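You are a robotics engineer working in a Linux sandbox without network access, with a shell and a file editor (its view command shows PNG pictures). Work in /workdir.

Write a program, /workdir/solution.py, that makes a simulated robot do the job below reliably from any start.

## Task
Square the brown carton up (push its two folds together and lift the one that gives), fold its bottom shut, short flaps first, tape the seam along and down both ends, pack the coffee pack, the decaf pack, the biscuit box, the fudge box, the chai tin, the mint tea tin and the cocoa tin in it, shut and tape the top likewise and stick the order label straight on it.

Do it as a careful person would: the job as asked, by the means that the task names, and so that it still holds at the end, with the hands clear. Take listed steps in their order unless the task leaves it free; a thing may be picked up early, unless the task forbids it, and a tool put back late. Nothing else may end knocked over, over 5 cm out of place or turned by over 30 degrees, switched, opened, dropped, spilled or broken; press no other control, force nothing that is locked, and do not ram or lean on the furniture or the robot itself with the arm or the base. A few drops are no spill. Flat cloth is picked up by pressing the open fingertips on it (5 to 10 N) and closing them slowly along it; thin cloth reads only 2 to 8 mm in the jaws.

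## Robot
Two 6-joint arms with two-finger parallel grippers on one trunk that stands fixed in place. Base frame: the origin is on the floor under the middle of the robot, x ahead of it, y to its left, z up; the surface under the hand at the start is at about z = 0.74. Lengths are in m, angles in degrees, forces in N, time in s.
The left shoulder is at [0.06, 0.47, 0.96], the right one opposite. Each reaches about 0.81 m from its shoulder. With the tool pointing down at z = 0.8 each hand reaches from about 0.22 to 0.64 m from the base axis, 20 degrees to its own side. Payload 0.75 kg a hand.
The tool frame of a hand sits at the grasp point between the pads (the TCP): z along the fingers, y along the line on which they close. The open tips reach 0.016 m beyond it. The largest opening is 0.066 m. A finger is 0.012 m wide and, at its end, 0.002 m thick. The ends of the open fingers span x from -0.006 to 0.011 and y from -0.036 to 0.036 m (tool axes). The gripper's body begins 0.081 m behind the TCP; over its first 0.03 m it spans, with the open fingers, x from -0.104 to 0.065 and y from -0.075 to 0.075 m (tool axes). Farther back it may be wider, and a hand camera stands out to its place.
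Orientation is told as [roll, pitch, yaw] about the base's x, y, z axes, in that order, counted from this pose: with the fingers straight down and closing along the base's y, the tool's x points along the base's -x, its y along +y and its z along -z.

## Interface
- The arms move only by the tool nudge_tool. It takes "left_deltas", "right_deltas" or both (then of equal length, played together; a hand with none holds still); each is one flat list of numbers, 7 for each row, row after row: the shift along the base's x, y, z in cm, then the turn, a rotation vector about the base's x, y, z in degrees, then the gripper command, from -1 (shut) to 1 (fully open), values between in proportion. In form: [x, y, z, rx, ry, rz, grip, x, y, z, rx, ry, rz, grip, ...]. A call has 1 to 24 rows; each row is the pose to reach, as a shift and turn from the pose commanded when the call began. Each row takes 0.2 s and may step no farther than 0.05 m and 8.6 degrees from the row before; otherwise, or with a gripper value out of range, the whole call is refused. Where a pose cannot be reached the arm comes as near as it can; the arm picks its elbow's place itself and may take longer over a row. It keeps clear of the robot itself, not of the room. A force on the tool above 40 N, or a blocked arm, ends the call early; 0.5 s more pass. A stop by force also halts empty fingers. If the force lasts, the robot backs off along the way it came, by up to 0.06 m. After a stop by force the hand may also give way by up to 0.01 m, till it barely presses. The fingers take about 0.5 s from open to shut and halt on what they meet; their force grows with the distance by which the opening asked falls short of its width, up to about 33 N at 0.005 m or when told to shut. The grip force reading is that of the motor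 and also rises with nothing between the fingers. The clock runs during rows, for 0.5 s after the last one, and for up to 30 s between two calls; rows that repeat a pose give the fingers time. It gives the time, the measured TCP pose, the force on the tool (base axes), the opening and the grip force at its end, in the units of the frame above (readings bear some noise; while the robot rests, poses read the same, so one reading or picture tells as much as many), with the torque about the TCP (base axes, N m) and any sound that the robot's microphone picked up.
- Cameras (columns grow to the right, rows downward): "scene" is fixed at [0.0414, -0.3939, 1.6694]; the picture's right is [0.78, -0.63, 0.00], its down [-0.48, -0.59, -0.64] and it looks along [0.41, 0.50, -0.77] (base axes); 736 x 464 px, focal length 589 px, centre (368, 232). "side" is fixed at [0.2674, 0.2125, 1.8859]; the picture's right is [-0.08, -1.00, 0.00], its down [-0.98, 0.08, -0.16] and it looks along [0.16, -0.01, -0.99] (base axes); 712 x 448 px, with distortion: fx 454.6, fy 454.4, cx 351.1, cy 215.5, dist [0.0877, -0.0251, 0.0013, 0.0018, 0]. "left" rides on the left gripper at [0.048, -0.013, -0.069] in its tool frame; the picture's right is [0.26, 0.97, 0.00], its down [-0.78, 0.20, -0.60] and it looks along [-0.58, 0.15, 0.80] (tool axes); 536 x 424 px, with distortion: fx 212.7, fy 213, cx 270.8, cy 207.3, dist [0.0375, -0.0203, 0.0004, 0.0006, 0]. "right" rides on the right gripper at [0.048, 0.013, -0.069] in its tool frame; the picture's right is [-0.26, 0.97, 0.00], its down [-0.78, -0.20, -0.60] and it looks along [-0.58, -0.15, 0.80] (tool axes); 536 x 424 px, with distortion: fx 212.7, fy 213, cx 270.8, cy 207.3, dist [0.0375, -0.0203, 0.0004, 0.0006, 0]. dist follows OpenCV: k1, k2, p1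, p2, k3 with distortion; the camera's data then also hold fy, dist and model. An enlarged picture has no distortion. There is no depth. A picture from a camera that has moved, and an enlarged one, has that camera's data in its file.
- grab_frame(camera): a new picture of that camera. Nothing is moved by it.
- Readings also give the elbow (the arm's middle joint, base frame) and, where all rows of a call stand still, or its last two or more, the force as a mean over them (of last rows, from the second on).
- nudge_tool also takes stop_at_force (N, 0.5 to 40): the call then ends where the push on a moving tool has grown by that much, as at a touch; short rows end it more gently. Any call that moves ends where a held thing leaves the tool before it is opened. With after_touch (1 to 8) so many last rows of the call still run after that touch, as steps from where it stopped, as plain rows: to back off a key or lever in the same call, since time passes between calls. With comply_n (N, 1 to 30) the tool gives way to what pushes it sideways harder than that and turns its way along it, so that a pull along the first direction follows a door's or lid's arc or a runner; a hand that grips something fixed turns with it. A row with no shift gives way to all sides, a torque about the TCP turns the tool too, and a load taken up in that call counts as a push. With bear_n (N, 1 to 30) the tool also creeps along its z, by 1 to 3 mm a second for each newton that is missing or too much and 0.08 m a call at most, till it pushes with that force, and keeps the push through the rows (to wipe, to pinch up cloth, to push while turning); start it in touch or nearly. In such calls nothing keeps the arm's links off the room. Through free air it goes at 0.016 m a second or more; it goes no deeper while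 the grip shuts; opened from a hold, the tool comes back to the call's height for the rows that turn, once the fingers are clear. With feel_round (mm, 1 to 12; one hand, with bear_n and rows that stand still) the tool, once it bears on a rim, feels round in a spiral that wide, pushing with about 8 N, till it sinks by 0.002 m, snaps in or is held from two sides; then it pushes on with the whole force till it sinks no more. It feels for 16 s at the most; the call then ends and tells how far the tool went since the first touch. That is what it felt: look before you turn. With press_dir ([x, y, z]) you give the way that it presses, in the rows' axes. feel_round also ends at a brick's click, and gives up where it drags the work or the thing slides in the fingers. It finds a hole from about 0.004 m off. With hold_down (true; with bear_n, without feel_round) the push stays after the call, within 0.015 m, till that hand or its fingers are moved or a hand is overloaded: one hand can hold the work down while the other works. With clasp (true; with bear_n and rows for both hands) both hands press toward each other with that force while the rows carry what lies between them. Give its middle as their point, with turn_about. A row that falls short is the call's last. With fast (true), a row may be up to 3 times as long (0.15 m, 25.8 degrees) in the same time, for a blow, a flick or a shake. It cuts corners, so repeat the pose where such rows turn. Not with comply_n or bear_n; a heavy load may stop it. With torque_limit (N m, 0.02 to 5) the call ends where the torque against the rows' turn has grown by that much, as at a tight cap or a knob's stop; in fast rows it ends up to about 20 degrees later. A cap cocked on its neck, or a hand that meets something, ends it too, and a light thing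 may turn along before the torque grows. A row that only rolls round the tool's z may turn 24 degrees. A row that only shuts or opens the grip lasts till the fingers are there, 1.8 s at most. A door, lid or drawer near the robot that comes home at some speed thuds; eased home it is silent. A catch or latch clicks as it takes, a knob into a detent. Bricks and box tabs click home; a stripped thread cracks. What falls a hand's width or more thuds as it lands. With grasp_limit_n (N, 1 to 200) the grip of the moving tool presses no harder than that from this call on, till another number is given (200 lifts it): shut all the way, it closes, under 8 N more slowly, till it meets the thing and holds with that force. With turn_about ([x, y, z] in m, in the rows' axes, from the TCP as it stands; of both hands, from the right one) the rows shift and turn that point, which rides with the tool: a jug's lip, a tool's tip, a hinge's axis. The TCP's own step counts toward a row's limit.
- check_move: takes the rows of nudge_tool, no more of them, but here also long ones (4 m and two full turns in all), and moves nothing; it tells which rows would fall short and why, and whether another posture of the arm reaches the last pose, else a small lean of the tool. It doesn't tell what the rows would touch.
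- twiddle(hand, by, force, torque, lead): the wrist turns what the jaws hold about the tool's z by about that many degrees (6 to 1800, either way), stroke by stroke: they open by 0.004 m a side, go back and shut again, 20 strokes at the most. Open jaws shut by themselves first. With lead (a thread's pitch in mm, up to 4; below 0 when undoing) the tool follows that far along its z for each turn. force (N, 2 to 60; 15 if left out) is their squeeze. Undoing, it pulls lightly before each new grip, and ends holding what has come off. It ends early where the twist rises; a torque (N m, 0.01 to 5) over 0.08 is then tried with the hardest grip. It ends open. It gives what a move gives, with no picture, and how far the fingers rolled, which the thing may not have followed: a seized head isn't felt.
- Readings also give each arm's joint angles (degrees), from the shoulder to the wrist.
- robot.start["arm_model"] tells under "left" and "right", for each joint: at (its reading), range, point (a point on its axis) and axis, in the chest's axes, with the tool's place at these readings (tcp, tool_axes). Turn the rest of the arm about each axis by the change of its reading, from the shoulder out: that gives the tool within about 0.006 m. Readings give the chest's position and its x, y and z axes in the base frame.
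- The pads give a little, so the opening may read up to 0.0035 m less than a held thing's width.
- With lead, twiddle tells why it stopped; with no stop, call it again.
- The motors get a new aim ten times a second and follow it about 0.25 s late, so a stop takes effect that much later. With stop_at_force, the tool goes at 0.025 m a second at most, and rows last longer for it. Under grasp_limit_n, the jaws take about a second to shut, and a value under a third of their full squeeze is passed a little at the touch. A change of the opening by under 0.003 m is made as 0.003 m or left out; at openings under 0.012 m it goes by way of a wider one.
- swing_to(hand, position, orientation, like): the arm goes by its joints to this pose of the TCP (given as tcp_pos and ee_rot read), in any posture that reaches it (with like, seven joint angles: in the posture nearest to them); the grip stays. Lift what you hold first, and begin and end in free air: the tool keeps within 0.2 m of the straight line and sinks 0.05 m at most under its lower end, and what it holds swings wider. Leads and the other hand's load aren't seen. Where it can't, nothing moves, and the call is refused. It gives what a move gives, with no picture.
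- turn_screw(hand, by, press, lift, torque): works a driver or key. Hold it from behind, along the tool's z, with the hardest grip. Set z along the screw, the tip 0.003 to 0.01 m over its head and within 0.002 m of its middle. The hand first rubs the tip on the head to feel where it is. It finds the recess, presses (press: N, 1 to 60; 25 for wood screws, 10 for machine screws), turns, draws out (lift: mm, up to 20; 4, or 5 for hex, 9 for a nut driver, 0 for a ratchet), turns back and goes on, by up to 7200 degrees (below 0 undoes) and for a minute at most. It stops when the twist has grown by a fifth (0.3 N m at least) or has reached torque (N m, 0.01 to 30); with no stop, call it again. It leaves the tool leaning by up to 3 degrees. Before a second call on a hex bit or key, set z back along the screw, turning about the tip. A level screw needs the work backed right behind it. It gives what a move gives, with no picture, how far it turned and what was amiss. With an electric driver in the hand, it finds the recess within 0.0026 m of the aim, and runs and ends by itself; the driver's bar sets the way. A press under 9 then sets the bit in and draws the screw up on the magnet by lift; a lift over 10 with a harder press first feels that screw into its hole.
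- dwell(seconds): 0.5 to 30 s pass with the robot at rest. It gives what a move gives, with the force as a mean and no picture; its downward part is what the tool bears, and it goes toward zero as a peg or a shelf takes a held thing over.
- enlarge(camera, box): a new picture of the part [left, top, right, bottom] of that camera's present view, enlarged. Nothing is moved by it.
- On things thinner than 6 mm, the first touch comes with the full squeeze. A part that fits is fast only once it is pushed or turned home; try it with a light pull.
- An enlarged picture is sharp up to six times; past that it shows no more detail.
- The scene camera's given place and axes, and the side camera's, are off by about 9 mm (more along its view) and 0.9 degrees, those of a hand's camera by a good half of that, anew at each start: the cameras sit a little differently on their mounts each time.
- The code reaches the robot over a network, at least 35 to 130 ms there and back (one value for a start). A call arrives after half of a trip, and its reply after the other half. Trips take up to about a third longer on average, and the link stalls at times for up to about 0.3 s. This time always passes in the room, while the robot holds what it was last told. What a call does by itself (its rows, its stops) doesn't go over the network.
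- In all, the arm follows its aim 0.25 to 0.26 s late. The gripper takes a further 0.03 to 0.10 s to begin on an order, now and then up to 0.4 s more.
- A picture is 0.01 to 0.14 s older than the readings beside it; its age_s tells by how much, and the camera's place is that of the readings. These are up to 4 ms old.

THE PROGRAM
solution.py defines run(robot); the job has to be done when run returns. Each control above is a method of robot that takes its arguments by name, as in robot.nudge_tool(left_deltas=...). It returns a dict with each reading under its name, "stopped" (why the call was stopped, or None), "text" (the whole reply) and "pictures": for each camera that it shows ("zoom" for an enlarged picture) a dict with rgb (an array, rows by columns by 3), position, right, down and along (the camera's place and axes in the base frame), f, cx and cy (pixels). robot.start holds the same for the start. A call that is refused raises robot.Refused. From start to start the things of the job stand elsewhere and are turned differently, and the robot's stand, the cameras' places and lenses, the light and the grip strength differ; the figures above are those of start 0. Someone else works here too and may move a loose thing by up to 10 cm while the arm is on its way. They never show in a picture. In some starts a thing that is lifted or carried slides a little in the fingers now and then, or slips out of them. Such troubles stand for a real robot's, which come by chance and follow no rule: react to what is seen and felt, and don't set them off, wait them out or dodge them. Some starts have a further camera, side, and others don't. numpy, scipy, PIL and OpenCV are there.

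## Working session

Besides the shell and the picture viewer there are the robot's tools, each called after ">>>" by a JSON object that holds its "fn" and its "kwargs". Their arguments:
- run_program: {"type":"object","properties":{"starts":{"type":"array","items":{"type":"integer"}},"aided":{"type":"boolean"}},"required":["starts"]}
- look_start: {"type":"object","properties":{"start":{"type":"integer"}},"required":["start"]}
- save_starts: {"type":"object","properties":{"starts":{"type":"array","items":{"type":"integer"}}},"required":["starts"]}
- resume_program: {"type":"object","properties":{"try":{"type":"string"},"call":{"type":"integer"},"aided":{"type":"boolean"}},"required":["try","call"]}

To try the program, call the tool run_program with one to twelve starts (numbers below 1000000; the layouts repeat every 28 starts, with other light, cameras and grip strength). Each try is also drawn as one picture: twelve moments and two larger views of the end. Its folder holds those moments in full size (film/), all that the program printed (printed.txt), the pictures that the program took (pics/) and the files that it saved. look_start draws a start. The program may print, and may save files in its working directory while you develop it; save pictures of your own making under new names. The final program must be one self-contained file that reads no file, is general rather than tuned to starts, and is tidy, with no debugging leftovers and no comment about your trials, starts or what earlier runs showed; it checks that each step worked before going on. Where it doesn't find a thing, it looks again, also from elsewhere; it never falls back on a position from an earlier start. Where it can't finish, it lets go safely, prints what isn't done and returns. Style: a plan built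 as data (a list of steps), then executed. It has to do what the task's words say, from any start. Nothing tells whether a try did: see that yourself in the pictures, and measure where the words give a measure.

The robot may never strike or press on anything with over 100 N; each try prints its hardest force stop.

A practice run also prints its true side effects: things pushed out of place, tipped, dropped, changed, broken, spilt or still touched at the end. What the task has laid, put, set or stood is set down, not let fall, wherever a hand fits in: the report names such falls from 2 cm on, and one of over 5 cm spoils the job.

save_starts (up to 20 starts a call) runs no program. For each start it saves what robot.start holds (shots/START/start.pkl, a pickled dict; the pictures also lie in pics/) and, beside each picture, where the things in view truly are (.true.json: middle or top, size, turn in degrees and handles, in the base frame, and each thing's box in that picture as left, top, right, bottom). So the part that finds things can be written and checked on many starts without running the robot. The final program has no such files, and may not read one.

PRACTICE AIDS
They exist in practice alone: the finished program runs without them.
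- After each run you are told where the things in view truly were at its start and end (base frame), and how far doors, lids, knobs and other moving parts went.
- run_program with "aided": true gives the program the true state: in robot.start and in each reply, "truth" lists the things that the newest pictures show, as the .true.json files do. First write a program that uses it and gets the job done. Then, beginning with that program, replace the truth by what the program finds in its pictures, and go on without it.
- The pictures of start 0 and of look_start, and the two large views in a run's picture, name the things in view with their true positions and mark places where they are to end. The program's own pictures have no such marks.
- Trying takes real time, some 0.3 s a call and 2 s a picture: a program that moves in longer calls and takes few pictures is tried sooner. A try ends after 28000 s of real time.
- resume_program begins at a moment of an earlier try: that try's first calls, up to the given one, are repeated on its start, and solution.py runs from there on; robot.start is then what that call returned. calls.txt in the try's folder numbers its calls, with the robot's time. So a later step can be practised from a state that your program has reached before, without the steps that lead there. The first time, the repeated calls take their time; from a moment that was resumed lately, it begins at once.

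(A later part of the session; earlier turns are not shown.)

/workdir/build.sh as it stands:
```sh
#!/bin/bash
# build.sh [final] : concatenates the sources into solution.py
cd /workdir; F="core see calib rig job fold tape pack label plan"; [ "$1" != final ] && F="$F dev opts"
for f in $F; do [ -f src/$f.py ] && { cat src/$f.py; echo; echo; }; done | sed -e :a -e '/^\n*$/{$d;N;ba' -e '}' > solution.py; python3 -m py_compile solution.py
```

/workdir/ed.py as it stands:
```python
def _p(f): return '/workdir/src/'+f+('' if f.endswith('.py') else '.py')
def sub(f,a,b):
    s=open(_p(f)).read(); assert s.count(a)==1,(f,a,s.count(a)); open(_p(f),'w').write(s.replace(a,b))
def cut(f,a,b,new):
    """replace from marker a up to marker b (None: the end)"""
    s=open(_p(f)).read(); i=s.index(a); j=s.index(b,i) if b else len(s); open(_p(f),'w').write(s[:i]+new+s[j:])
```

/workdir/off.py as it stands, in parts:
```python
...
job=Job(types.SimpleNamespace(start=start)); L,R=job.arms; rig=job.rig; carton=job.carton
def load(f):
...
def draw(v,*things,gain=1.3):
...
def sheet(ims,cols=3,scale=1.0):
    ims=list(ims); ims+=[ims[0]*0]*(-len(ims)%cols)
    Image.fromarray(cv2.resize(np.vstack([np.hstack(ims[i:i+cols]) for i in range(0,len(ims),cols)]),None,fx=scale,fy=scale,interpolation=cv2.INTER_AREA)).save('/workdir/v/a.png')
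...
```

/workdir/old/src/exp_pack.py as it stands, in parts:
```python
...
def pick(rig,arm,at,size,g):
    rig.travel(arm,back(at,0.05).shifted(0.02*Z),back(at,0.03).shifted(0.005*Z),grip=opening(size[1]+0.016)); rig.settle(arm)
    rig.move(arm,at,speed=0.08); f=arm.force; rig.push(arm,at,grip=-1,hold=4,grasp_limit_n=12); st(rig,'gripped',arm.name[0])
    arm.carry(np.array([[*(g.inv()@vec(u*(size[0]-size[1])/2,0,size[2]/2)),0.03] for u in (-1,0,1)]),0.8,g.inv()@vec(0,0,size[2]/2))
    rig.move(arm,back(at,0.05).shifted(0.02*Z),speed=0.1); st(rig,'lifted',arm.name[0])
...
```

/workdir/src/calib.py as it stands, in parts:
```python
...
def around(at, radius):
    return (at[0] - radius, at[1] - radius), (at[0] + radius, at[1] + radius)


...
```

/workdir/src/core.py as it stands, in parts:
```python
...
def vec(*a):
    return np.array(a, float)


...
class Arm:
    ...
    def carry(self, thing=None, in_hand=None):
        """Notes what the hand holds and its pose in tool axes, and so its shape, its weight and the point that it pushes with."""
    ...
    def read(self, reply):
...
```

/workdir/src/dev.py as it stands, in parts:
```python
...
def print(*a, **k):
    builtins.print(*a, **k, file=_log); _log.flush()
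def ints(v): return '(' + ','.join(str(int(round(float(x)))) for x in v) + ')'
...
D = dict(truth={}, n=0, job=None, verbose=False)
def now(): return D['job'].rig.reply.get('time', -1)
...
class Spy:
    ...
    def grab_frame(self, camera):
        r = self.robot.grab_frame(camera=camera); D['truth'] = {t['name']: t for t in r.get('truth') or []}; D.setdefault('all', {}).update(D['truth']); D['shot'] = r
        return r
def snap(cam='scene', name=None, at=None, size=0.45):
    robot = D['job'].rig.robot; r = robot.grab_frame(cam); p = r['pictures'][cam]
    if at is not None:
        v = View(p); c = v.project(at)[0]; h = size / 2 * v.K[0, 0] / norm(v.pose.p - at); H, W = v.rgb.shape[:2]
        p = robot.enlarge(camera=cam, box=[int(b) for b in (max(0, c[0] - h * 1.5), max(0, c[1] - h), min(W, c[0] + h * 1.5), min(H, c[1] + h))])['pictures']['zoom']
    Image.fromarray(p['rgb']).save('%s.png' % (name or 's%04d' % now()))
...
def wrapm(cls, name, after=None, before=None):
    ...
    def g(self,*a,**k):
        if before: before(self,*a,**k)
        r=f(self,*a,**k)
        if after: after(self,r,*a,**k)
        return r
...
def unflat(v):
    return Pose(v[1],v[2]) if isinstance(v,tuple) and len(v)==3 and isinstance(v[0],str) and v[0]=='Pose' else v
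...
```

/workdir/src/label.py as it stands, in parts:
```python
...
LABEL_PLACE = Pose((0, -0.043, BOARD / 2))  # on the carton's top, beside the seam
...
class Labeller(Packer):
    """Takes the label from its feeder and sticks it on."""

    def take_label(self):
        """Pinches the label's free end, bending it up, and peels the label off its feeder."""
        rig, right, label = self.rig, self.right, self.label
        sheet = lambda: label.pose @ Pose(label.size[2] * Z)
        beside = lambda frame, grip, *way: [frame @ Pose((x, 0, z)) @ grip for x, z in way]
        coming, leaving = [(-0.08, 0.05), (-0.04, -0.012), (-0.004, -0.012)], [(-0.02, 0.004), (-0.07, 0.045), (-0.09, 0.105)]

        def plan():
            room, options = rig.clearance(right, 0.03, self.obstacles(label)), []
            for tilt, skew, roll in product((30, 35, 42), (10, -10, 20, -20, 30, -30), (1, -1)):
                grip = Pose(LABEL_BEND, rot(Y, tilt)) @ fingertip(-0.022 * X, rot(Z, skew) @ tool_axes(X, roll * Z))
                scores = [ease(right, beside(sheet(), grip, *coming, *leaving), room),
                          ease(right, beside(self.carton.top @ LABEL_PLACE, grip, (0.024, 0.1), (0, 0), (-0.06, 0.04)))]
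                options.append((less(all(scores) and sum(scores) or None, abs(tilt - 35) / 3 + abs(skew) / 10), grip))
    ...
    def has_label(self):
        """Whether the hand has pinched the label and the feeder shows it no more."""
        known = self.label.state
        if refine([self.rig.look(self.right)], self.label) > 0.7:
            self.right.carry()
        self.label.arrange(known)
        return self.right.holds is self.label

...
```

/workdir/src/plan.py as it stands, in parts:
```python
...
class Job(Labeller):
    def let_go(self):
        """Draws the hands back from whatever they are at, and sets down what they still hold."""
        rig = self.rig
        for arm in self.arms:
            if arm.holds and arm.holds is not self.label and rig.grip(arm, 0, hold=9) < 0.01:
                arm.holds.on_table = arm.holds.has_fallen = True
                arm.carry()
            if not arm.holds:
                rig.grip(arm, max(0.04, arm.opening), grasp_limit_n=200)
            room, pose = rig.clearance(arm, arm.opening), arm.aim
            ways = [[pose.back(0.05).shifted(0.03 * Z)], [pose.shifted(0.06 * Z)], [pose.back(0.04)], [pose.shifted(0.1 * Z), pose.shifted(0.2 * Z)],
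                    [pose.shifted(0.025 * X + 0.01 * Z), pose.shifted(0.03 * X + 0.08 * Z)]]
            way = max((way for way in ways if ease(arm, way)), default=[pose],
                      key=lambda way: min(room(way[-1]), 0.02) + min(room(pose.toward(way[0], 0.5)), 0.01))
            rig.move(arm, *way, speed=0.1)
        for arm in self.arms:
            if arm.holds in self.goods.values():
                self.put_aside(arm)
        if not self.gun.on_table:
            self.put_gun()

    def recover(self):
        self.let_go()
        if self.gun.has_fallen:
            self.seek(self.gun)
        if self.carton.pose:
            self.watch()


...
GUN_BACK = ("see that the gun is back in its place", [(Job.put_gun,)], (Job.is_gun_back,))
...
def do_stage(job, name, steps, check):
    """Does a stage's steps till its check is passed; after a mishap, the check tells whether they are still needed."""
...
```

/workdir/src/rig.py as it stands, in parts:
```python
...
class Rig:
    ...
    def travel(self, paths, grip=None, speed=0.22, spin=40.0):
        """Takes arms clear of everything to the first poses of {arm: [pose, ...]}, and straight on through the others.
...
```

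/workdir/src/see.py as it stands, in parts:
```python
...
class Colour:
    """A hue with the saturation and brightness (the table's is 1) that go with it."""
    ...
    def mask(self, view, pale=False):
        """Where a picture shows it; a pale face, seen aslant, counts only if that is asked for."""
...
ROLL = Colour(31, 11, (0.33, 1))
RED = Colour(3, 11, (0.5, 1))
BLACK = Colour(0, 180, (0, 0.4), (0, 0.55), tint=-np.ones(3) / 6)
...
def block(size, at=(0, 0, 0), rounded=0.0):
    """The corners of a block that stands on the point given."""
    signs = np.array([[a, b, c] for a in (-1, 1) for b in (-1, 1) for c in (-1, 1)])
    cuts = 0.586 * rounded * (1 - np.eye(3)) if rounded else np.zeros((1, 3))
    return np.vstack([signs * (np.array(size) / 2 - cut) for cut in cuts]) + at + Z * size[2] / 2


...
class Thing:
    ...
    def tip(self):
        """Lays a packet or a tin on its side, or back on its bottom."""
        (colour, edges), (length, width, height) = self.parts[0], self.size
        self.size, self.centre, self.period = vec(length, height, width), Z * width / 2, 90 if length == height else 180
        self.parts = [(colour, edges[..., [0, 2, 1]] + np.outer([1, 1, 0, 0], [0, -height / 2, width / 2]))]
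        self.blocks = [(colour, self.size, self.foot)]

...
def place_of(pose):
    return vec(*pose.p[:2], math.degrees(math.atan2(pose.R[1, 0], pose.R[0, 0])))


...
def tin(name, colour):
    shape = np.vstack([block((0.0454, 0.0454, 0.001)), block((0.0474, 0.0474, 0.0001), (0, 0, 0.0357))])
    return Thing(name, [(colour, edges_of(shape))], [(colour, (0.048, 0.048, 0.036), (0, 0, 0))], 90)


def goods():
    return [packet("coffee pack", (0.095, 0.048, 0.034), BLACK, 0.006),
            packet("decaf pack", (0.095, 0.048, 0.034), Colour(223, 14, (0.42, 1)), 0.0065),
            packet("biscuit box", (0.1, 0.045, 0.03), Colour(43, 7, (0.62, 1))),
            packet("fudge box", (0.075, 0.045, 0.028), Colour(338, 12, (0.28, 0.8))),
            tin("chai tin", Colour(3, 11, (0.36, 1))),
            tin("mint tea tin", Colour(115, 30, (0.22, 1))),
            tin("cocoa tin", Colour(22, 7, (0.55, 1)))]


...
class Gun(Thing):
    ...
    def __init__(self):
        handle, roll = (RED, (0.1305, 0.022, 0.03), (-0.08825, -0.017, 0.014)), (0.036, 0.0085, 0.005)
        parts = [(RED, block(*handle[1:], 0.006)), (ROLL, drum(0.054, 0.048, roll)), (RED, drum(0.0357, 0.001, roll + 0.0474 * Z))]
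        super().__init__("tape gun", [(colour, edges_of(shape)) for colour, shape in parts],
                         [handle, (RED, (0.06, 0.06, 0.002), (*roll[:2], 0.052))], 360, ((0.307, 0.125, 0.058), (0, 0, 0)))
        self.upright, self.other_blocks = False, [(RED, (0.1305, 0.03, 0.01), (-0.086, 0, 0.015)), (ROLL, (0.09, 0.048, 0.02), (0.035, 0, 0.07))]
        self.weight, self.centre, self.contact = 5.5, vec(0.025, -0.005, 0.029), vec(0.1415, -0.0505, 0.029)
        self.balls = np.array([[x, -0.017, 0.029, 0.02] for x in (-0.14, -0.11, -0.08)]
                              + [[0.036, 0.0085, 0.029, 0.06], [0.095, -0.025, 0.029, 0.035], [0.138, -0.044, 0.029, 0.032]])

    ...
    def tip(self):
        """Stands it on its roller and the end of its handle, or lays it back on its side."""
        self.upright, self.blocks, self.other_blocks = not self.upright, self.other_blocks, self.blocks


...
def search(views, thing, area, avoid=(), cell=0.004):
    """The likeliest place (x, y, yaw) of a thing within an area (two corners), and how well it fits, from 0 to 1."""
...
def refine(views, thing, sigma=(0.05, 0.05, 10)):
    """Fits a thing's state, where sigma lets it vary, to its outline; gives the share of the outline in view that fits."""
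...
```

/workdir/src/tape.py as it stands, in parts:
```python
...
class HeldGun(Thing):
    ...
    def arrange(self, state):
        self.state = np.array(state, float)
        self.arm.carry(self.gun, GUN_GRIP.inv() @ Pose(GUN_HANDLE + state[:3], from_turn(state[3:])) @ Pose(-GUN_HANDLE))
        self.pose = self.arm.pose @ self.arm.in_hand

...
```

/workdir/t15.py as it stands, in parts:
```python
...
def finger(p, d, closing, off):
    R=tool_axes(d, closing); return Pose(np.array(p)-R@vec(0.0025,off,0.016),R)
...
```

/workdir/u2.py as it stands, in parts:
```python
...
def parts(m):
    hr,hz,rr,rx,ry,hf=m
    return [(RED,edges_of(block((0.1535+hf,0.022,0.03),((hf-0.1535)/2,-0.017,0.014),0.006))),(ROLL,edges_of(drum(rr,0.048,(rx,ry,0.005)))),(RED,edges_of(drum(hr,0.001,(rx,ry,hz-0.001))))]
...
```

View /workdir/runs/190_start0/film.png

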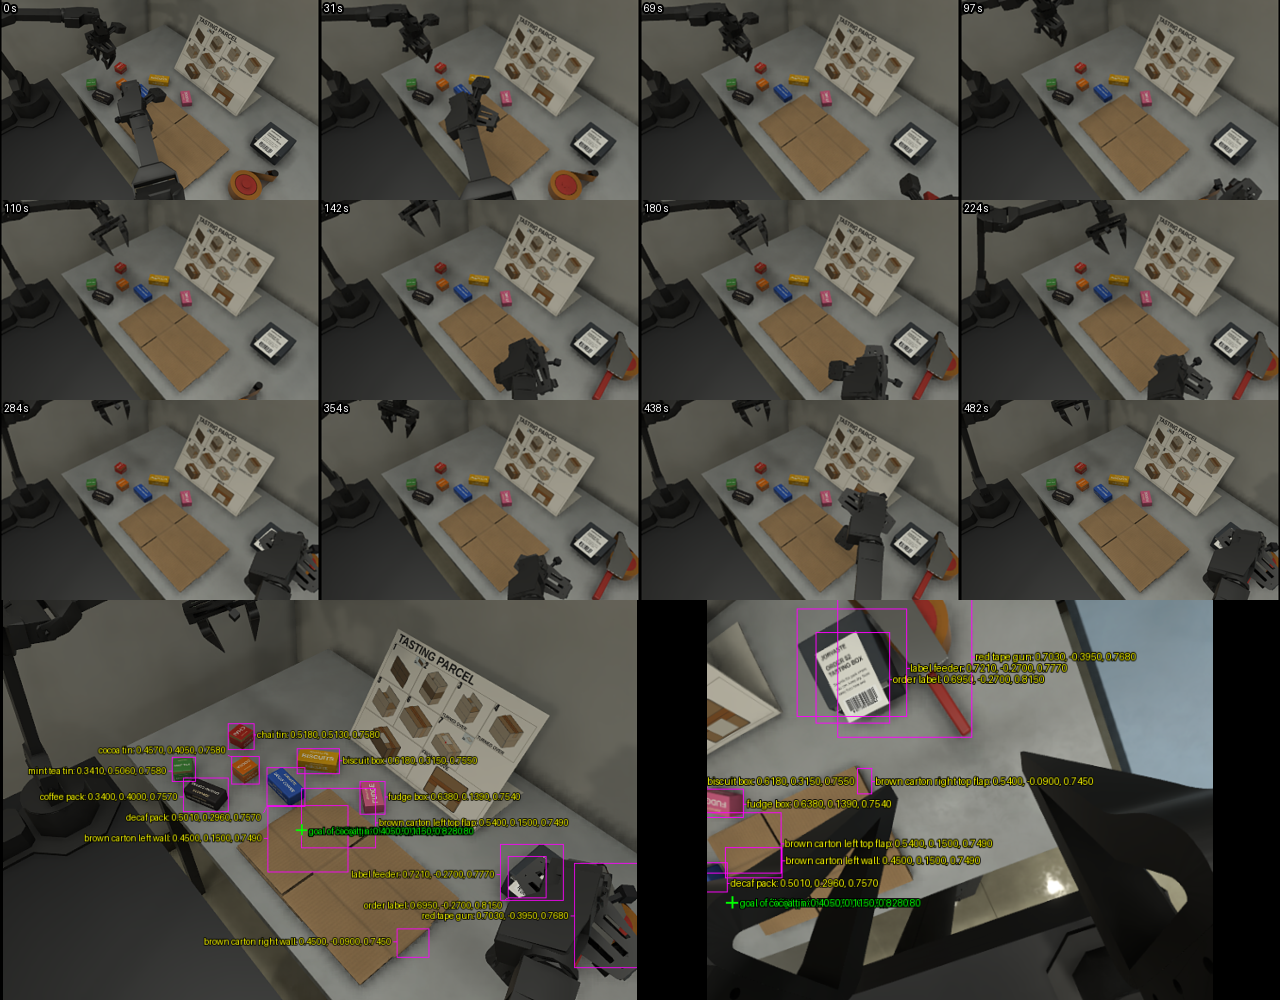

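```bash
cd /workdir; grep "ALL DONE\|STEP 17" runs/184_start18/log.txt; t=$(grep "ALL DONE" runs/184_start18/log.txt | sed 's/.*t=\([0-9]*\).*/\1/'); ls -la --time-style=full-iso states | grep "_0*$t\.\|_0*$((t-1))\." ; ls -la --time-style=full-iso runs/184_start18/log.txt
```

```text
STEP 17.0 take_label  t=941.6
ALL DONE t=1003 real 1127
-rw-r--r--  1 agent agent 471196 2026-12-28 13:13:03.327607494 +0000 21158_01003.2.pkl
-rw-r--r--  1 agent agent 471350 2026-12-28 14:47:27.768148297 +0000 22524_01002.5.pkl
-rw-r--r--  1 agent agent 471663 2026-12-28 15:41:51.366096702 +0000 23407_01002.9.pkl
-rw-r--r--  1 agent agent 471249 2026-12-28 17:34:07.406041482 +0000 24975_01003.1.pkl
-rw-r--r--  1 agent agent 471436 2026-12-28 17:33:52.662880911 +0000 24979_01002.6.pkl
-rw-r--r--  1 agent agent 471249 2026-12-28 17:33:34.824435464 +0000 25003_01002.3.pkl
-rw-r--r-- 1 agent agent 8098 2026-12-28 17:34:07.400925902 +0000 runs/184_start18/log.txt
```

```bash
cd /workdir; cat > /tmp/e.py <<'EOF'
from ed import *
sub('plan','''                arm.holds.on_table = arm.holds.has_fallen = True
''','''                arm.holds.on_table = arm.holds.has_fallen = True
                arm.holds.arrange(place_of(arm.pose @ arm.in_hand))
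''')
EOF
./py /tmp/e.py; cat > src/opts.py <<'EOF'
STOP=None; MOST_FAILS=6; D["verbose"]=0
def gl(job):
    snap('scene',None,vec(0.42,-0.33,0.78),0.45)
    job.rig.robot.grab_frame('scene'); t=D['truth'].get('red tape gun'); g=job.gun
    print('   gun t=%.0f true'%now(),t and (ints(1000*np.array(t['centre'])),round(t['yaw']),round(t['tilt'])),'est',ints(1000*(g.pose@(0.029*Z))),round(g.state[2]),g.upright,'home',ints(job.gun_home*vec(1000,1000,1)))
_glob=glob.glob
def restore(job):
    d=pickle.load(open('/workdir/states/24975_01003.1.pkl','rb')); D['all']=d['truth'] or {}
    for o,s in zip([job,job.carton,*job.arms,*job.things],[d['job'],d['carton'],*d['arms'],*d['things']]): vars(o).update({k:unflat(v) for k,v in s.items() if o not in job.things or k in ('state','pose','on_table')})
    job.carton.arrange(job.carton.state)
    for a in job.arms: a.read(job.rig.reply); a.carry(); a.aim,a.sent=a.pose,a.told
    return (0,0)
def experiment(job):
    job.gun.has_fallen=True
    job.recover(); gl(job)
    print('STAGE',do_stage(job,*GUN_BACK)); gl(job)
wrapm(Taper,'lay_gun',lambda j,r:gl(j))
EOF
./build.sh
```

```text
(no output)
```

>>> {"fn": "resume_program", "kwargs": {"try": "182_start18", "call": 680, "aided": true}}

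```text
start 18: the program ran to its end; ended at 1107 s after 38 calls; force stops 2, the hardest at 40 N; side effects: none; picture: runs/191_start18/film.png
truly, at the start (base frame, m): brown carton middle [0.418, -0.034, 0.742], turned -79.0 degrees; coffee pack middle [0.285, 0.147, 0.757], turned 89.0 degrees; brown carton inside top [0.374, -0.043, 0.828], turned -79.0 degrees; decaf pack middle [0.39, 0.184, 0.757], turned -79.0 degrees; biscuit box middle [0.471, 0.26, 0.755], turned 81.0 degrees; fudge box middle [0.604, 0.096, 0.754], turned 144.0 degrees; chai tin middle [0.384, 0.355, 0.758], turned -137.0 degrees; mint tea tin middle [0.649, 0.235, 0.758], turned -156.0 degrees; cocoa tin middle [0.554, 0.424, 0.758], turned -26.0 degrees; order label middle [0.747, -0.357, 0.815], turned -70.0 degrees; brown carton left bottom flap middle [0.323, -0.017, 0.749], turned to 0.0 degrees (shut 90.0, open 0.0); brown carton front bottom flap middle [0.326, -0.052, 0.742], turned to 0.0 degrees (shut 90.0, open 0.0); brown carton left wall middle [0.411, 0.001, 0.749], turned to 2.0 degrees (shut 90.0, open 0.0); brown carton back bottom flap middle [0.36, -0.219, 0.752], turned to 0.0 degrees (shut 90.0, open 0.0); brown carton back wall middle [0.452, -0.2, 0.752], turned to 178.0 degrees (shut 90.0, open 0.0); brown carton left top flap middle [0.499, 0.018, 0.749], turned to 0.0 degrees (shut 90.0, open 0.0)
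truly, at the end (base frame, m): brown carton middle [0.425, 0.034, 0.792], turned -20.0 degrees; coffee pack middle [0.367, 0.026, 0.764], turned -20.0 degrees; brown carton inside top [0.396, -0.047, 0.748], turned -20.0 degrees; biscuit box middle [0.329, -0.089, 0.762], turned -20.0 degrees; fudge box middle [0.429, -0.125, 0.761], turned 161.0 degrees; chai tin middle [0.454, -0.071, 0.765], turned 160.0 degrees; mint tea tin middle [0.399, -0.053, 0.761], turned 160.0 degrees; cocoa tin middle [0.347, -0.033, 0.765], turned -20.0 degrees; order label middle [0.382, -0.087, 0.845], turned -110.0 degrees; brown carton left top flap middle [0.323, -0.02, 0.839], turned to 90.0 degrees (shut 90.0, open 0.0); brown carton back top flap middle [0.383, -0.089, 0.843], turned to 90.2 degrees (shut 90.0, open 0.0); brown carton front top flap middle [0.411, -0.007, 0.843], turned to 90.2 degrees (shut 90.0, open 0.0); brown carton left wall middle [0.282, -0.006, 0.792], turned to 89.1 degrees (shut 90.0, open 0.0); brown carton back wall middle [0.368, -0.13, 0.792], turned to 90.9 degrees (shut 90.0, open 0.0); brown carton right top flap middle [0.47, -0.075, 0.839], turned to 90.0 degrees (shut 90.0, open 0.0); brown carton left bottom flap middle [0.323, -0.02, 0.745], turned to 89.7 degrees (shut 90.0, open 0.0)
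truly, parts that move: brown carton left bottom flap turns from 90 (shut) to 0 (open) degrees: 0 at the start, 0 to 154.1 on the way, 89.7 at the end; brown carton front bottom flap turns from 90 (shut) to 0 (open) degrees: 0 at the start, 0 to 90.4 on the way, 90 at the end; brown carton left wall turns from 90 (shut) to 0 (open) degrees: 2 at the start, 2 to 135 on the way, 89.1 at the end; brown carton back bottom flap turns from 90 (shut) to 0 (open) degrees: 0 at the start, -0.4 to 90.5 on the way, 90 at the end; brown carton back wall turns from 90 (shut) to 0 (open) degrees: 178 at the start, 45 to 178 on the way, 90.9 at the end; brown carton left top flap turns from 90 (shut) to 0 (open) degrees: 0 at the start, 0 to 129.4 on the way, 90 at the end; brown carton front top flap turns from 90 (shut) to 0 (open) degrees: 0 at the start, 0 to 90.3 on the way, 90.2 at the end; brown carton back top flap turns from 90 (shut) to 0 (open) degrees: 0 at the start, -2.2 to 90.3 on the way, 90.2 at the end
```

```bash
cd /workdir; d=$(ls -d runs/* | tail -1); echo $d; cat $d/log.txt | cut -c1-200; ls $d
```

```text
runs/191_start18
   pick_out False q0.00 tape(-19,44,-10)T90
   pick_out False q0.00 tape(-19,44,-10)T90
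   pick_out False q0.39 tape(-19,44,-10)T90
   pick_out False q0.45 tape(-19,44,-10)T90
Traceback (most recent call last):
  File "solution.py", line 2384, in run
    if 'experiment' in globals(): return experiment(job)
                                         ~~~~~~~~~~^^^^^
  File "solution.py", line 2416, in experiment
    job.recover(); gl(job)
    ~~~~~~~~~~~^^
  File "solution.py", line 2257, in g
    r=f(self,*a,**k)
  File "solution.py", line 2130, in recover
    self.watch()
    ~~~~~~~~~~^^
  File "solution.py", line 2257, in g
    r=f(self,*a,**k)
  File "solution.py", line 1205, in watch
    raise Failed("the carton isn't as it should be")
<run_path>.Failed: the carton isn't as it should be

calls.txt
film
film.png
log.txt
pics
printed.txt
solution.py
v1064_pick.pkl
v1067_pick.pkl
v1070_pick.pkl
```

```bash
cd /workdir; cat off.py; ls -la runs/191_start18 runs/191_start18/pics | head -50; cat src/opts.py | head -3
```

```text
import sys,pickle,json,glob,os,types,time
exec(''.join(open(f'/workdir/src/{n}.py').read()+'\n' for n in 'core see calib rig job fold tape pack label plan'.split() if os.path.exists(f'/workdir/src/{n}.py')))
from PIL import Image
np.set_printoptions(precision=4, suppress=True, linewidth=200)
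def ints(v): return '(' + ','.join(str(int(round(float(x)))) for x in v) + ')'
start=pickle.load(open('/workdir/shots/0/start.pkl','rb'))
job=Job(types.SimpleNamespace(start=start)); L,R=job.arms; rig=job.rig; carton=job.carton
def load(f):
    d=pickle.load(open(f,'rb')); V=[]
    for s in d['views']:
        v=View.__new__(View); v.rgb=cv2.imdecode(s['jpg'],1); v.pose=Pose(*s['pose']); v.K,v.dist=s['K'],s['dist']; v.size=np.array(v.rgb.shape[1::-1]); v.masks={}
        v.clear=np.unpackbits(s['clear'])[:v.size.prod()].reshape(v.size[::-1])>0; v.balance(s['grey']); v.arm=L if s['arm']=='left' else R; v.hand=Pose(*s['tool']); V.append(v)
    carton.lying=d['carton'][1]
    if d['carton'][0] is not None: carton.arrange(d['carton'][0])
    for t in job.things:
        if d['things'][t.name] is not None and len(d['things'][t.name])==3: t.arrange(d['things'][t.name])
    return V,d
def draw(v,*things,gain=1.3):
    im=np.clip(v.rgb*float(gain),0,255).astype(np.uint8)
    for t in things:
        for p in t.pieces:
            for _,E in p.parts:
                for a,b,*_ in E:
                    P=p.pose@np.linspace(a,b,6)
                    if ((v.pose.inv()@P)[:,2]>0.01).all(): cv2.polylines(im,[np.int32((v.project(P)-0.5)*16)],False,(0,255,255),1,cv2.LINE_AA,4)
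    return im
def sheet(ims,cols=3,scale=1.0):
    ims=list(ims); ims+=[ims[0]*0]*(-len(ims)%cols)
    Image.fromarray(cv2.resize(np.vstack([np.hstack(ims[i:i+cols]) for i in range(0,len(ims),cols)]),None,fx=scale,fy=scale,interpolation=cv2.INTER_AREA)).save('/workdir/v/a.png')
def why(arm,pose):
    (q,_),span=arm.postures(pose); hull=pose@HAND_HULL
    v={'lo%d'%np.argmin(q-JOINT_RANGE[:,0]):(q-JOINT_RANGE[:,0]).min(),'hi%d'%np.argmin(JOINT_RANGE[:,1]-q):(JOINT_RANGE[:,1]-q).min(),'sing':q[4]-8,'span':(UPPER_ARM+FOREARM-0.003-span)/0.003,'beam':np.maximum(hull[:,0]-BEAM_FRONT,hull[:,2]-BEAM_TOP).min()/0.003}
    k=min(v,key=v.get); return '%s:%d'%(k,v[k])
runs/191_start18:
total 2356
drwxr-xr-x   4 agent agent    4096 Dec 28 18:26 .
drwxr-xr-x 262 agent agent   12288 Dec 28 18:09 ..
-rw-r--r--   1 agent agent   16391 Jan  1  1970 calls.txt
drwxr-xr-x   2 agent agent    4096 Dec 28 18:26 film
-rw-r--r--   1 agent agent 1174823 Jan  1  1970 film.png
-rw-r--r--   1 agent agent     801 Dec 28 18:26 log.txt
drwxr-xr-x   2 agent agent    4096 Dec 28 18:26 pics
-rw-r--r--   1 agent agent       0 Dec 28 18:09 printed.txt
-rw-r--r--   1 agent agent  131393 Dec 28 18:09 solution.py
-rw-r--r--   1 agent agent  355009 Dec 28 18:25 v1064_pick.pkl
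-rw-r--r--   1 agent agent  351144 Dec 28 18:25 v1067_pick.pkl
-rw-r--r--   1 agent agent  341816 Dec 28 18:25 v1070_pick.pkl

runs/191_start18/pics:
total 6128
drwxr-xr-x 2 agent agent   4096 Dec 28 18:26 .
drwxr-xr-x 4 agent agent   4096 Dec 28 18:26 ..
-rw-r--r-- 1 agent agent    277 Jan  1  1970 739_right.json
-rw-r--r-- 1 agent agent 325960 Jan  1  1970 739_right.png
-rw-r--r-- 1 agent agent    278 Jan  1  1970 741_right.json
-rw-r--r-- 1 agent agent 323571 Jan  1  1970 741_right.png
-rw-r--r-- 1 agent agent    277 Jan  1  1970 743_right.json
-rw-r--r-- 1 agent agent 316658 Jan  1  1970 743_right.png
-rw-r--r-- 1 agent agent    277 Jan  1  1970 745_left.json
-rw-r--r-- 1 agent agent 327023 Jan  1  1970 745_left.png
-rw-r--r-- 1 agent agent    276 Jan  1  1970 747_left.json
-rw-r--r-- 1 agent agent 327114 Jan  1  1970 747_left.png
-rw-r--r-- 1 agent agent    273 Jan  1  1970 750_left.json
-rw-r--r-- 1 agent agent 308454 Jan  1  1970 750_left.png
-rw-r--r-- 1 agent agent    278 Jan  1  1970 752_left.json
-rw-r--r-- 1 agent agent 307939 Jan  1  1970 752_left.png
-rw-r--r-- 1 agent agent    280 Jan  1  1970 754_right.json
-rw-r--r-- 1 agent agent 329697 Jan  1  1970 754_right.png
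-rw-r--r-- 1 agent agent    279 Jan  1  1970 756_right.json
-rw-r--r-- 1 agent agent 322922 Jan  1  1970 756_right.png
-rw-r--r-- 1 agent agent    277 Jan  1  1970 758_right.json
-rw-r--r-- 1 agent agent 319268 Jan  1  1970 758_right.png
-rw-r--r-- 1 agent agent    279 Jan  1  1970 760_right.json
-rw-r--r-- 1 agent agent 323986 Jan  1  1970 760_right.png
-rw-r--r-- 1 agent agent    277 Jan  1  1970 762_left.json
-rw-r--r-- 1 agent agent 328780 Jan  1  1970 762_left.png
-rw-r--r-- 1 agent agent    280 Jan  1  1970 763_right.json
-rw-r--r-- 1 agent agent 312393 Jan  1  1970 763_right.png
-rw-r--r-- 1 agent agent    280 Jan  1  1970 765_left.json
-rw-r--r-- 1 agent agent 335707 Jan  1  1970 765_left.png
-rw-r--r-- 1 agent agent    279 Jan  1  1970 766_right.json
-rw-r--r-- 1 agent agent 335856 Jan  1  1970 766_right.png
-rw-r--r-- 1 agent agent    280 Jan  1  1970 768_left.json
STOP=None; MOST_FAILS=6; D["verbose"]=0
def gl(job):
    snap('scene',None,vec(0.42,-0.33,0.78),0.45)
```

```bash
cd /workdir; cat > /tmp/t.py <<'EOF'
exec(open('/workdir/off.py').read())
ims=[]
for f in sorted(glob.glob('/workdir/runs/191_start18/v*pick.pkl')):
    V,d=load(f); g=job.gun; t=d['truth']['red tape gun']; print(t['centre'],t['yaw'],t['tilt'],'home',g.state)
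    if not g.upright: g.tip()
    g.arrange([*t['centre'][:2],t['yaw']]); ims.append(draw(V[0],g,carton))
sheet(ims)
for n in ('24975_01003.1','24979_01002.6','25003_01002.3'):
    s=pickle.load(open('/workdir/states/%s.pkl'%n,'rb')); print(n,s['job']['gun_home'],s['things'][1]['state'],s['arms'][1]['offsets'])
EOF
./py /tmp/t.py; head -6 runs/184_start18/log.txt | cut -c1-250
```

```text
[0.428, -0.525, 0.786] 20.0 90 home [ 0.4089 -0.4813  9.5553]
[0.428, -0.525, 0.786] 20.0 90 home [ 0.4089 -0.4813  9.5553]
[0.428, -0.525, 0.786] 20.0 90 home [ 0.4089 -0.4813  9.5553]
24975_01003.1 [ 0.4063 -0.4801  9.8285] [ 0.7407 -0.3646 19.069 ] [-0.1206  0.0014  0.2553 -1.5363  2.3088 -0.7187]
24979_01002.6 [ 0.4672 -0.5273 10.0988] [ 0.7031 -0.4742 -0.5165] [-0.5097  0.0372 -0.1118  0.6473 -0.2546 -3.1664]
25003_01002.3 [ 0.4156 -0.3768 10.5873] [ 0.6472 -0.3209 -0.2418] [-0.4124 -0.1513  0.2233  0.9678 -1.0139 -1.0583]
STEP 0.0 survey  t=0.0
   pick_out True q0.97 orde(-6,-8,89)
   pick_out False q0.97 coff none
   pick_out True q0.95 coff(-1,0,-1)
    tape(-8,-4,0) orde(-6,-8,89) coff(-1,0,-1) deca(-2,-3,-1) bisc(-1,-2,0) fudg(-3,-5,0) chai(-1,-1,-1) mint(-1,-4,-1) coco(0,-4,2) est (429,-121,747) y11 sh2 U(0,0,0,0) | err(-5,-4,0) -0.8 up(10,2,0) phi2 
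STEP 1.0 make_room  t=68.3
```

View /workdir/v/a.png

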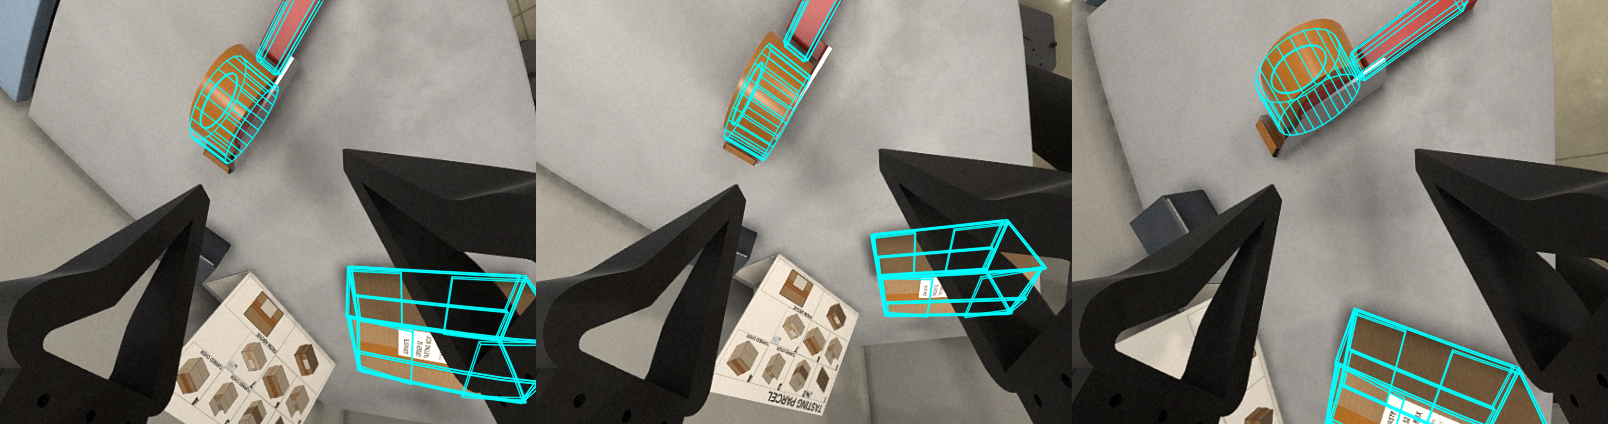

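```bash
cd /workdir; cat > /tmp/t.py <<'EOF'
exec(open('/workdir/off.py').read())
ims=[]; A=[]
for f in sorted(glob.glob('/workdir/runs/191_start18/v*pick.pkl')):
    V,d=load(f); A+=V; g=job.gun; t=d['truth']['red tape gun']
    for _ in range(2):
        p,fit=search(V,g,around(t['centre'],0.15)); g.arrange(p); print(g.upright,ints(p*vec(1000,1000,1)),round(fit,2),round(refine(V,g),2),ints(g.state*vec(1000,1000,1))); g.tip()
print(t)
if not g.upright: g.tip()
g.arrange([*t['centre'][:2],t['yaw']]); print(refine(A,g),g.state)
for v in A:
    im=draw(v,g); m=(ROLL.mask(v)*120+RED.mask(v)*255).astype(np.uint8)
    ims+= [cv2.resize(im[:200,130:400],None,fx=2,fy=2)]
for v in A:
    m=(ROLL.mask(v)*120+RED.mask(v)*255).astype(np.uint8); ims+=[cv2.resize(np.dstack([m]*3)[:200,130:400],None,fx=2,fy=2)]
sheet(ims,3,0.8)
EOF
./py /tmp/t.py
```

```text
False (282,-527,136) 0.14 0.0 (282,-527,136)
True (402,-535,10) 0.35 0.42 (419,-531,18)
False (442,-639,139) 0.16 0.0 (442,-639,139)
True (406,-535,18) 0.39 0.59 (419,-531,19)
False (418,-515,13) 0.28 0.15 (419,-521,10)
True (418,-535,14) 0.53 0.39 (419,-530,19)
{'name': 'red tape gun', 'centre': [0.428, -0.525, 0.786], 'size': [0.307, 0.125, 0.058], 'yaw': 20.0, 'tilt': 90, 'foot_top_z': [0.706, 0.865], 'handles': [[0.342, -0.555, 0.758]]}
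0.46264367816091956 [ 0.4194 -0.5307 18.8391]
```

View /workdir/v/a.png

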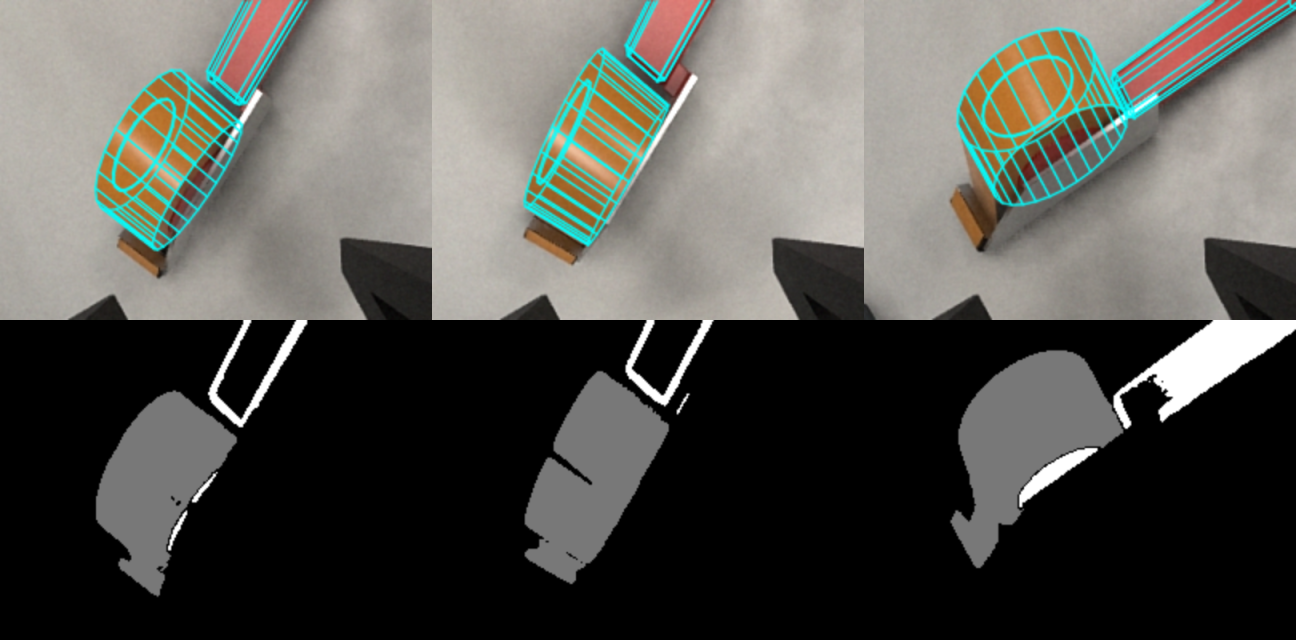

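```bash
cd /workdir; cat > /tmp/t.py <<'EOF'
exec(open('/workdir/off.py').read())
g=job.gun
for sat in (0.5,0.36):
  RED.saturation=(sat,1); print('sat',sat)
  for f in sorted(glob.glob('/workdir/runs/191_start18/v*pick.pkl'))+sorted(glob.glob('/workdir/runs/190_start1/v*pick.pkl'))[:6]+sorted(glob.glob('/workdir/runs/188_start[123]/v*pick.pkl'))[:9]:
    V,d=load(f); t=d['truth']['red tape gun']; s=f[14:]+' T%d '%t['tilt']
    for _ in range(2):
        p,fit=search(V,g,around(t['centre'],0.15)); g.arrange(p); s+=' | %s fit %.2f q %.2f %s'%('up' if g.upright else 'ly',fit,refine(V,g),ints((g.state-[*t['centre'][:2],t['yaw']])*vec(1000,1000,1))); g.tip()
    print(s)
EOF
./py /tmp/t.py
```

```text
sat 0.5
191_start18/v1064_pick.pkl T90  | ly fit 0.14 q 0.00 (-146,-2,116) | up fit 0.35 q 0.42 (-9,-6,-2)
191_start18/v1067_pick.pkl T90  | ly fit 0.16 q 0.00 (14,-114,119) | up fit 0.39 q 0.59 (-9,-6,-1)
191_start18/v1070_pick.pkl T90  | ly fit 0.28 q 0.15 (-9,4,-10) | up fit 0.53 q 0.39 (-9,-5,-1)
190_start1/v0079_pick.pkl T0  | ly fit 0.49 q 0.98 (-1,4,0) | up fit 0.26 q 0.21 (-8,-15,-2)
190_start1/v0152_pick.pkl T0  | ly fit 0.34 q 0.61 (-150,-105,-179) | up fit 0.27 q 0.16 (-1,-19,0)
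190_start1/v0155_pick.pkl T0  | ly fit 0.42 q 0.92 (-1,4,1) | up fit 0.34 q 0.20 (5,-9,-1)
190_start1/v0158_pick.pkl T0  | ly fit 0.38 q 0.57 (-153,-107,-180) | up fit 0.33 q 0.16 (5,-6,5)
190_start1/v0188_pick.pkl T0  | ly fit 0.26 q 0.08 (31,17,0) | up fit 0.25 q 0.09 (96,78,-9)
190_start1/v0193_pick.pkl T0  | ly fit 0.33 q 0.47 (-150,-104,-180) | up fit 0.28 q 0.15 (-1,-18,0)
188_start1/v0080_pick.pkl T1  | ly fit 0.35 q 0.88 (-1,3,0) | up fit 0.32 q 0.09 (-44,33,-193)
188_start1/v0083_pick.pkl T1  | ly fit 0.53 q 0.96 (0,4,1) | up fit 0.31 q 0.36 (0,-15,-3)
188_start1/v0157_pick.pkl T0  | ly fit 0.52 q 0.97 (0,3,1) | up fit 0.30 q 0.08 (-39,94,135)
188_start1/v0204_pick.pkl T0  | ly fit 0.50 q 0.94 (0,2,0) | up fit 0.30 q 0.13 (-34,88,143)
188_start2/v0081_pick.pkl T1  | ly fit 0.51 q 0.85 (-2,1,1) | up fit 0.36 q 0.11 (-18,51,126)
188_start2/v0132_pick.pkl T1  | ly fit 0.43 q 0.91 (-2,1,1) | up fit 0.29 q 0.32 (15,-10,3)
188_start2/v0135_pick.pkl T1  | ly fit 0.70 q 0.97 (-2,1,1) | up fit 0.36 q 0.38 (-8,-15,-3)
188_start3/v0083_pick.pkl T0  | ly fit 0.42 q 0.88 (2,3,1) | up fit 0.31 q 0.27 (18,-15,0)
188_start3/v0086_pick.pkl T0  | ly fit 0.47 q 0.91 (1,3,1) | up fit 0.25 q 0.37 (-5,-16,-2)
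sat 0.36
191_start18/v1064_pick.pkl T90  | ly fit 0.25 q 0.11 (-104,-1,-56) | up fit 0.50 q 0.42 (-9,-6,-2)
191_start18/v1067_pick.pkl T90  | ly fit 0.23 q 0.14 (-74,-11,-56) | up fit 0.46 q 0.59 (-9,-6,-1)
191_start18/v1070_pick.pkl T90  | ly fit 0.36 q 0.15 (-9,4,-10) | up fit 0.59 q 0.39 (-9,-5,-1)
190_start1/v0079_pick.pkl T0  | ly fit 0.75 q 0.98 (-1,4,0) | up fit 0.44 q 0.21 (-6,-15,-2)
190_start1/v0152_pick.pkl T0  | ly fit 0.72 q 0.76 (-2,4,0) | up fit 0.34 q 0.17 (0,-18,0)
190_start1/v0155_pick.pkl T0  | ly fit 0.75 q 0.92 (-1,4,1) | up fit 0.40 q 0.20 (5,-9,-1)
190_start1/v0158_pick.pkl T0  | ly fit 0.73 q 0.77 (-1,4,1) | up fit 0.35 q 0.16 (3,-7,5)
190_start1/v0188_pick.pkl T0  | ly fit 0.41 q 0.84 (1,4,1) | up fit 0.30 q 0.04 (113,71,4)
190_start1/v0193_pick.pkl T0  | ly fit 0.72 q 0.81 (-2,3,0) | up fit 0.37 q 0.15 (0,-18,0)
188_start1/v0080_pick.pkl T1  | ly fit 0.60 q 0.88 (-1,3,0) | up fit 0.40 q 0.29 (-8,-11,-2)
188_start1/v0083_pick.pkl T1  | ly fit 0.75 q 0.95 (0,4,1) | up fit 0.39 q 0.35 (0,-14,-3)
188_start1/v0157_pick.pkl T0  | ly fit 0.71 q 0.97 (0,3,1) | up fit 0.38 q 0.18 (12,-8,1)
188_start1/v0204_pick.pkl T0  | ly fit 0.70 q 0.94 (0,2,0) | up fit 0.37 q 0.16 (-11,-11,3)
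188_start2/v0081_pick.pkl T1  | ly fit 0.67 q 0.85 (-2,1,1) | up fit 0.37 q 0.32 (-149,-88,-179)
188_start2/v0132_pick.pkl T1  | ly fit 0.56 q 0.91 (-2,1,1) | up fit 0.35 q 0.31 (-12,-15,-3)
188_start2/v0135_pick.pkl T1  | ly fit 0.71 q 0.97 (-2,1,1) | up fit 0.36 q 0.38 (-8,-15,-3)
188_start3/v0083_pick.pkl T0  | ly fit 0.56 q 0.88 (2,3,1) | up fit 0.39 q 0.29 (5,-15,-1)
188_start3/v0086_pick.pkl T0  | ly fit 0.67 q 0.91 (1,3,1) | up fit 0.40 q 0.38 (-4,-15,-3)
```

```bash
cd /workdir; cat > /tmp/e.py <<'EOF'
from ed import *
sub('see','RED = Colour(3, 11, (0.5, 1))','RED = Colour(3, 11, (0.36, 1))')
sub('see','tin("chai tin", Colour(3, 11, (0.36, 1)))','tin("chai tin", RED)')
sub('see','''        self.upright, self.other_blocks = False, [(RED, (0.1305, 0.03, 0.01), (-0.086, 0, 0.015)), (ROLL, (0.09, 0.048, 0.02), (0.035, 0, 0.07))]
''','''        crown = np.array([edge for edge in self.parts[1][1] if edge[:2, 1].min() > 0.02])
        self.upright = False
        self.other_looks = [self.parts[0], (ROLL, crown)], [(RED, (0.1305, 0.03, 0.01), (-0.086, 0, 0.015)), (ROLL, (0.1, 0.048, 0.02), (0.035, 0, 0.07))]
''')
sub('see','''        self.upright, self.blocks, self.other_blocks = not self.upright, self.other_blocks, self.blocks
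''','''        self.upright = not self.upright
        (self.parts, self.blocks), self.other_looks = self.other_looks, (self.parts, self.blocks)
''')
sub('label','''    """Takes the label from its feeder and sticks it on."""
''','''    """Takes the label from its feeder and sticks it on."""

    is_laid = False

    def lookalikes(self):
        """Those and the label, once it hides a part of the carton."""
        return super().lookalikes() + ([self.carton.top @ LABEL_PLACE @ block((0.13, 0.09, 0.001))] if self.is_laid else [])
''')
sub('label','''        right.carry()
        rig.travel({left: [finger(0.03, 0.05)''','''        right.carry()
        self.is_laid = True
        rig.travel({left: [finger(0.03, 0.05)''')
sub('opts',"    job.gun.has_fallen=True\n","    job.gun.has_fallen=job.is_laid=True\n")
EOF
./py /tmp/e.py; cat > /tmp/t.py <<'EOF'
exec(open('/workdir/off.py').read())
g=job.gun; g.tip()
for blk in ([(0.1,0.048,0.02),(0.035,0,0.07)],[(0.105,0.05,0.02),(0.035,0,0.055)],[(0.1,0.052,0.01),(0.035,0,0.085)],[(0.12,0.05,0.02),(0.045,0,0.06)]):
  g.blocks[1]=(ROLL,*blk); s=''
  for f in sorted(glob.glob('/workdir/runs/191_start18/v*pick.pkl'))+sorted(glob.glob('/workdir/runs/190_start1/v*pick.pkl'))[:3]:
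    V,d=load(f); t=d['truth']['red tape gun']
    p,fit=search(V,g,around(t['centre'],0.15)); g.arrange(p); s+=' | T%d fit %.2f q %.2f'%(t['tilt'],fit,refine(V,g))
  print(s)
EOF
./py /tmp/t.py
```

```text
 | T90 fit 0.51 q 0.89 | T90 fit 0.49 q 0.94 | T90 fit 0.62 q 0.85 | T0 fit 0.45 q 0.30 | T0 fit 0.34 q 0.15 | T0 fit 0.40 q 0.46
 | T90 fit 0.54 q 0.89 | T90 fit 0.51 q 0.94 | T90 fit 0.61 q 0.85 | T0 fit 0.44 q 0.29 | T0 fit 0.35 q 0.15 | T0 fit 0.40 q 0.46
 | T90 fit 0.48 q 0.89 | T90 fit 0.47 q 0.94 | T90 fit 0.61 q 0.85 | T0 fit 0.44 q 0.29 | T0 fit 0.34 q 0.15 | T0 fit 0.36 q 0.38
 | T90 fit 0.49 q 0.89 | T90 fit 0.51 q 0.94 | T90 fit 0.57 q 0.85 | T0 fit 0.46 q 0.29 | T0 fit 0.35 q 0.22 | T0 fit 0.41 q 0.46
```

```bash
cd /workdir; cat > /tmp/e.py <<'EOF'
from ed import *
sub('see','(ROLL, (0.1, 0.048, 0.02), (0.035, 0, 0.07))','(ROLL, (0.105, 0.05, 0.02), (0.035, 0, 0.055))')
EOF
./py /tmp/e.py; ./build.sh
```

```text
(no output)
```

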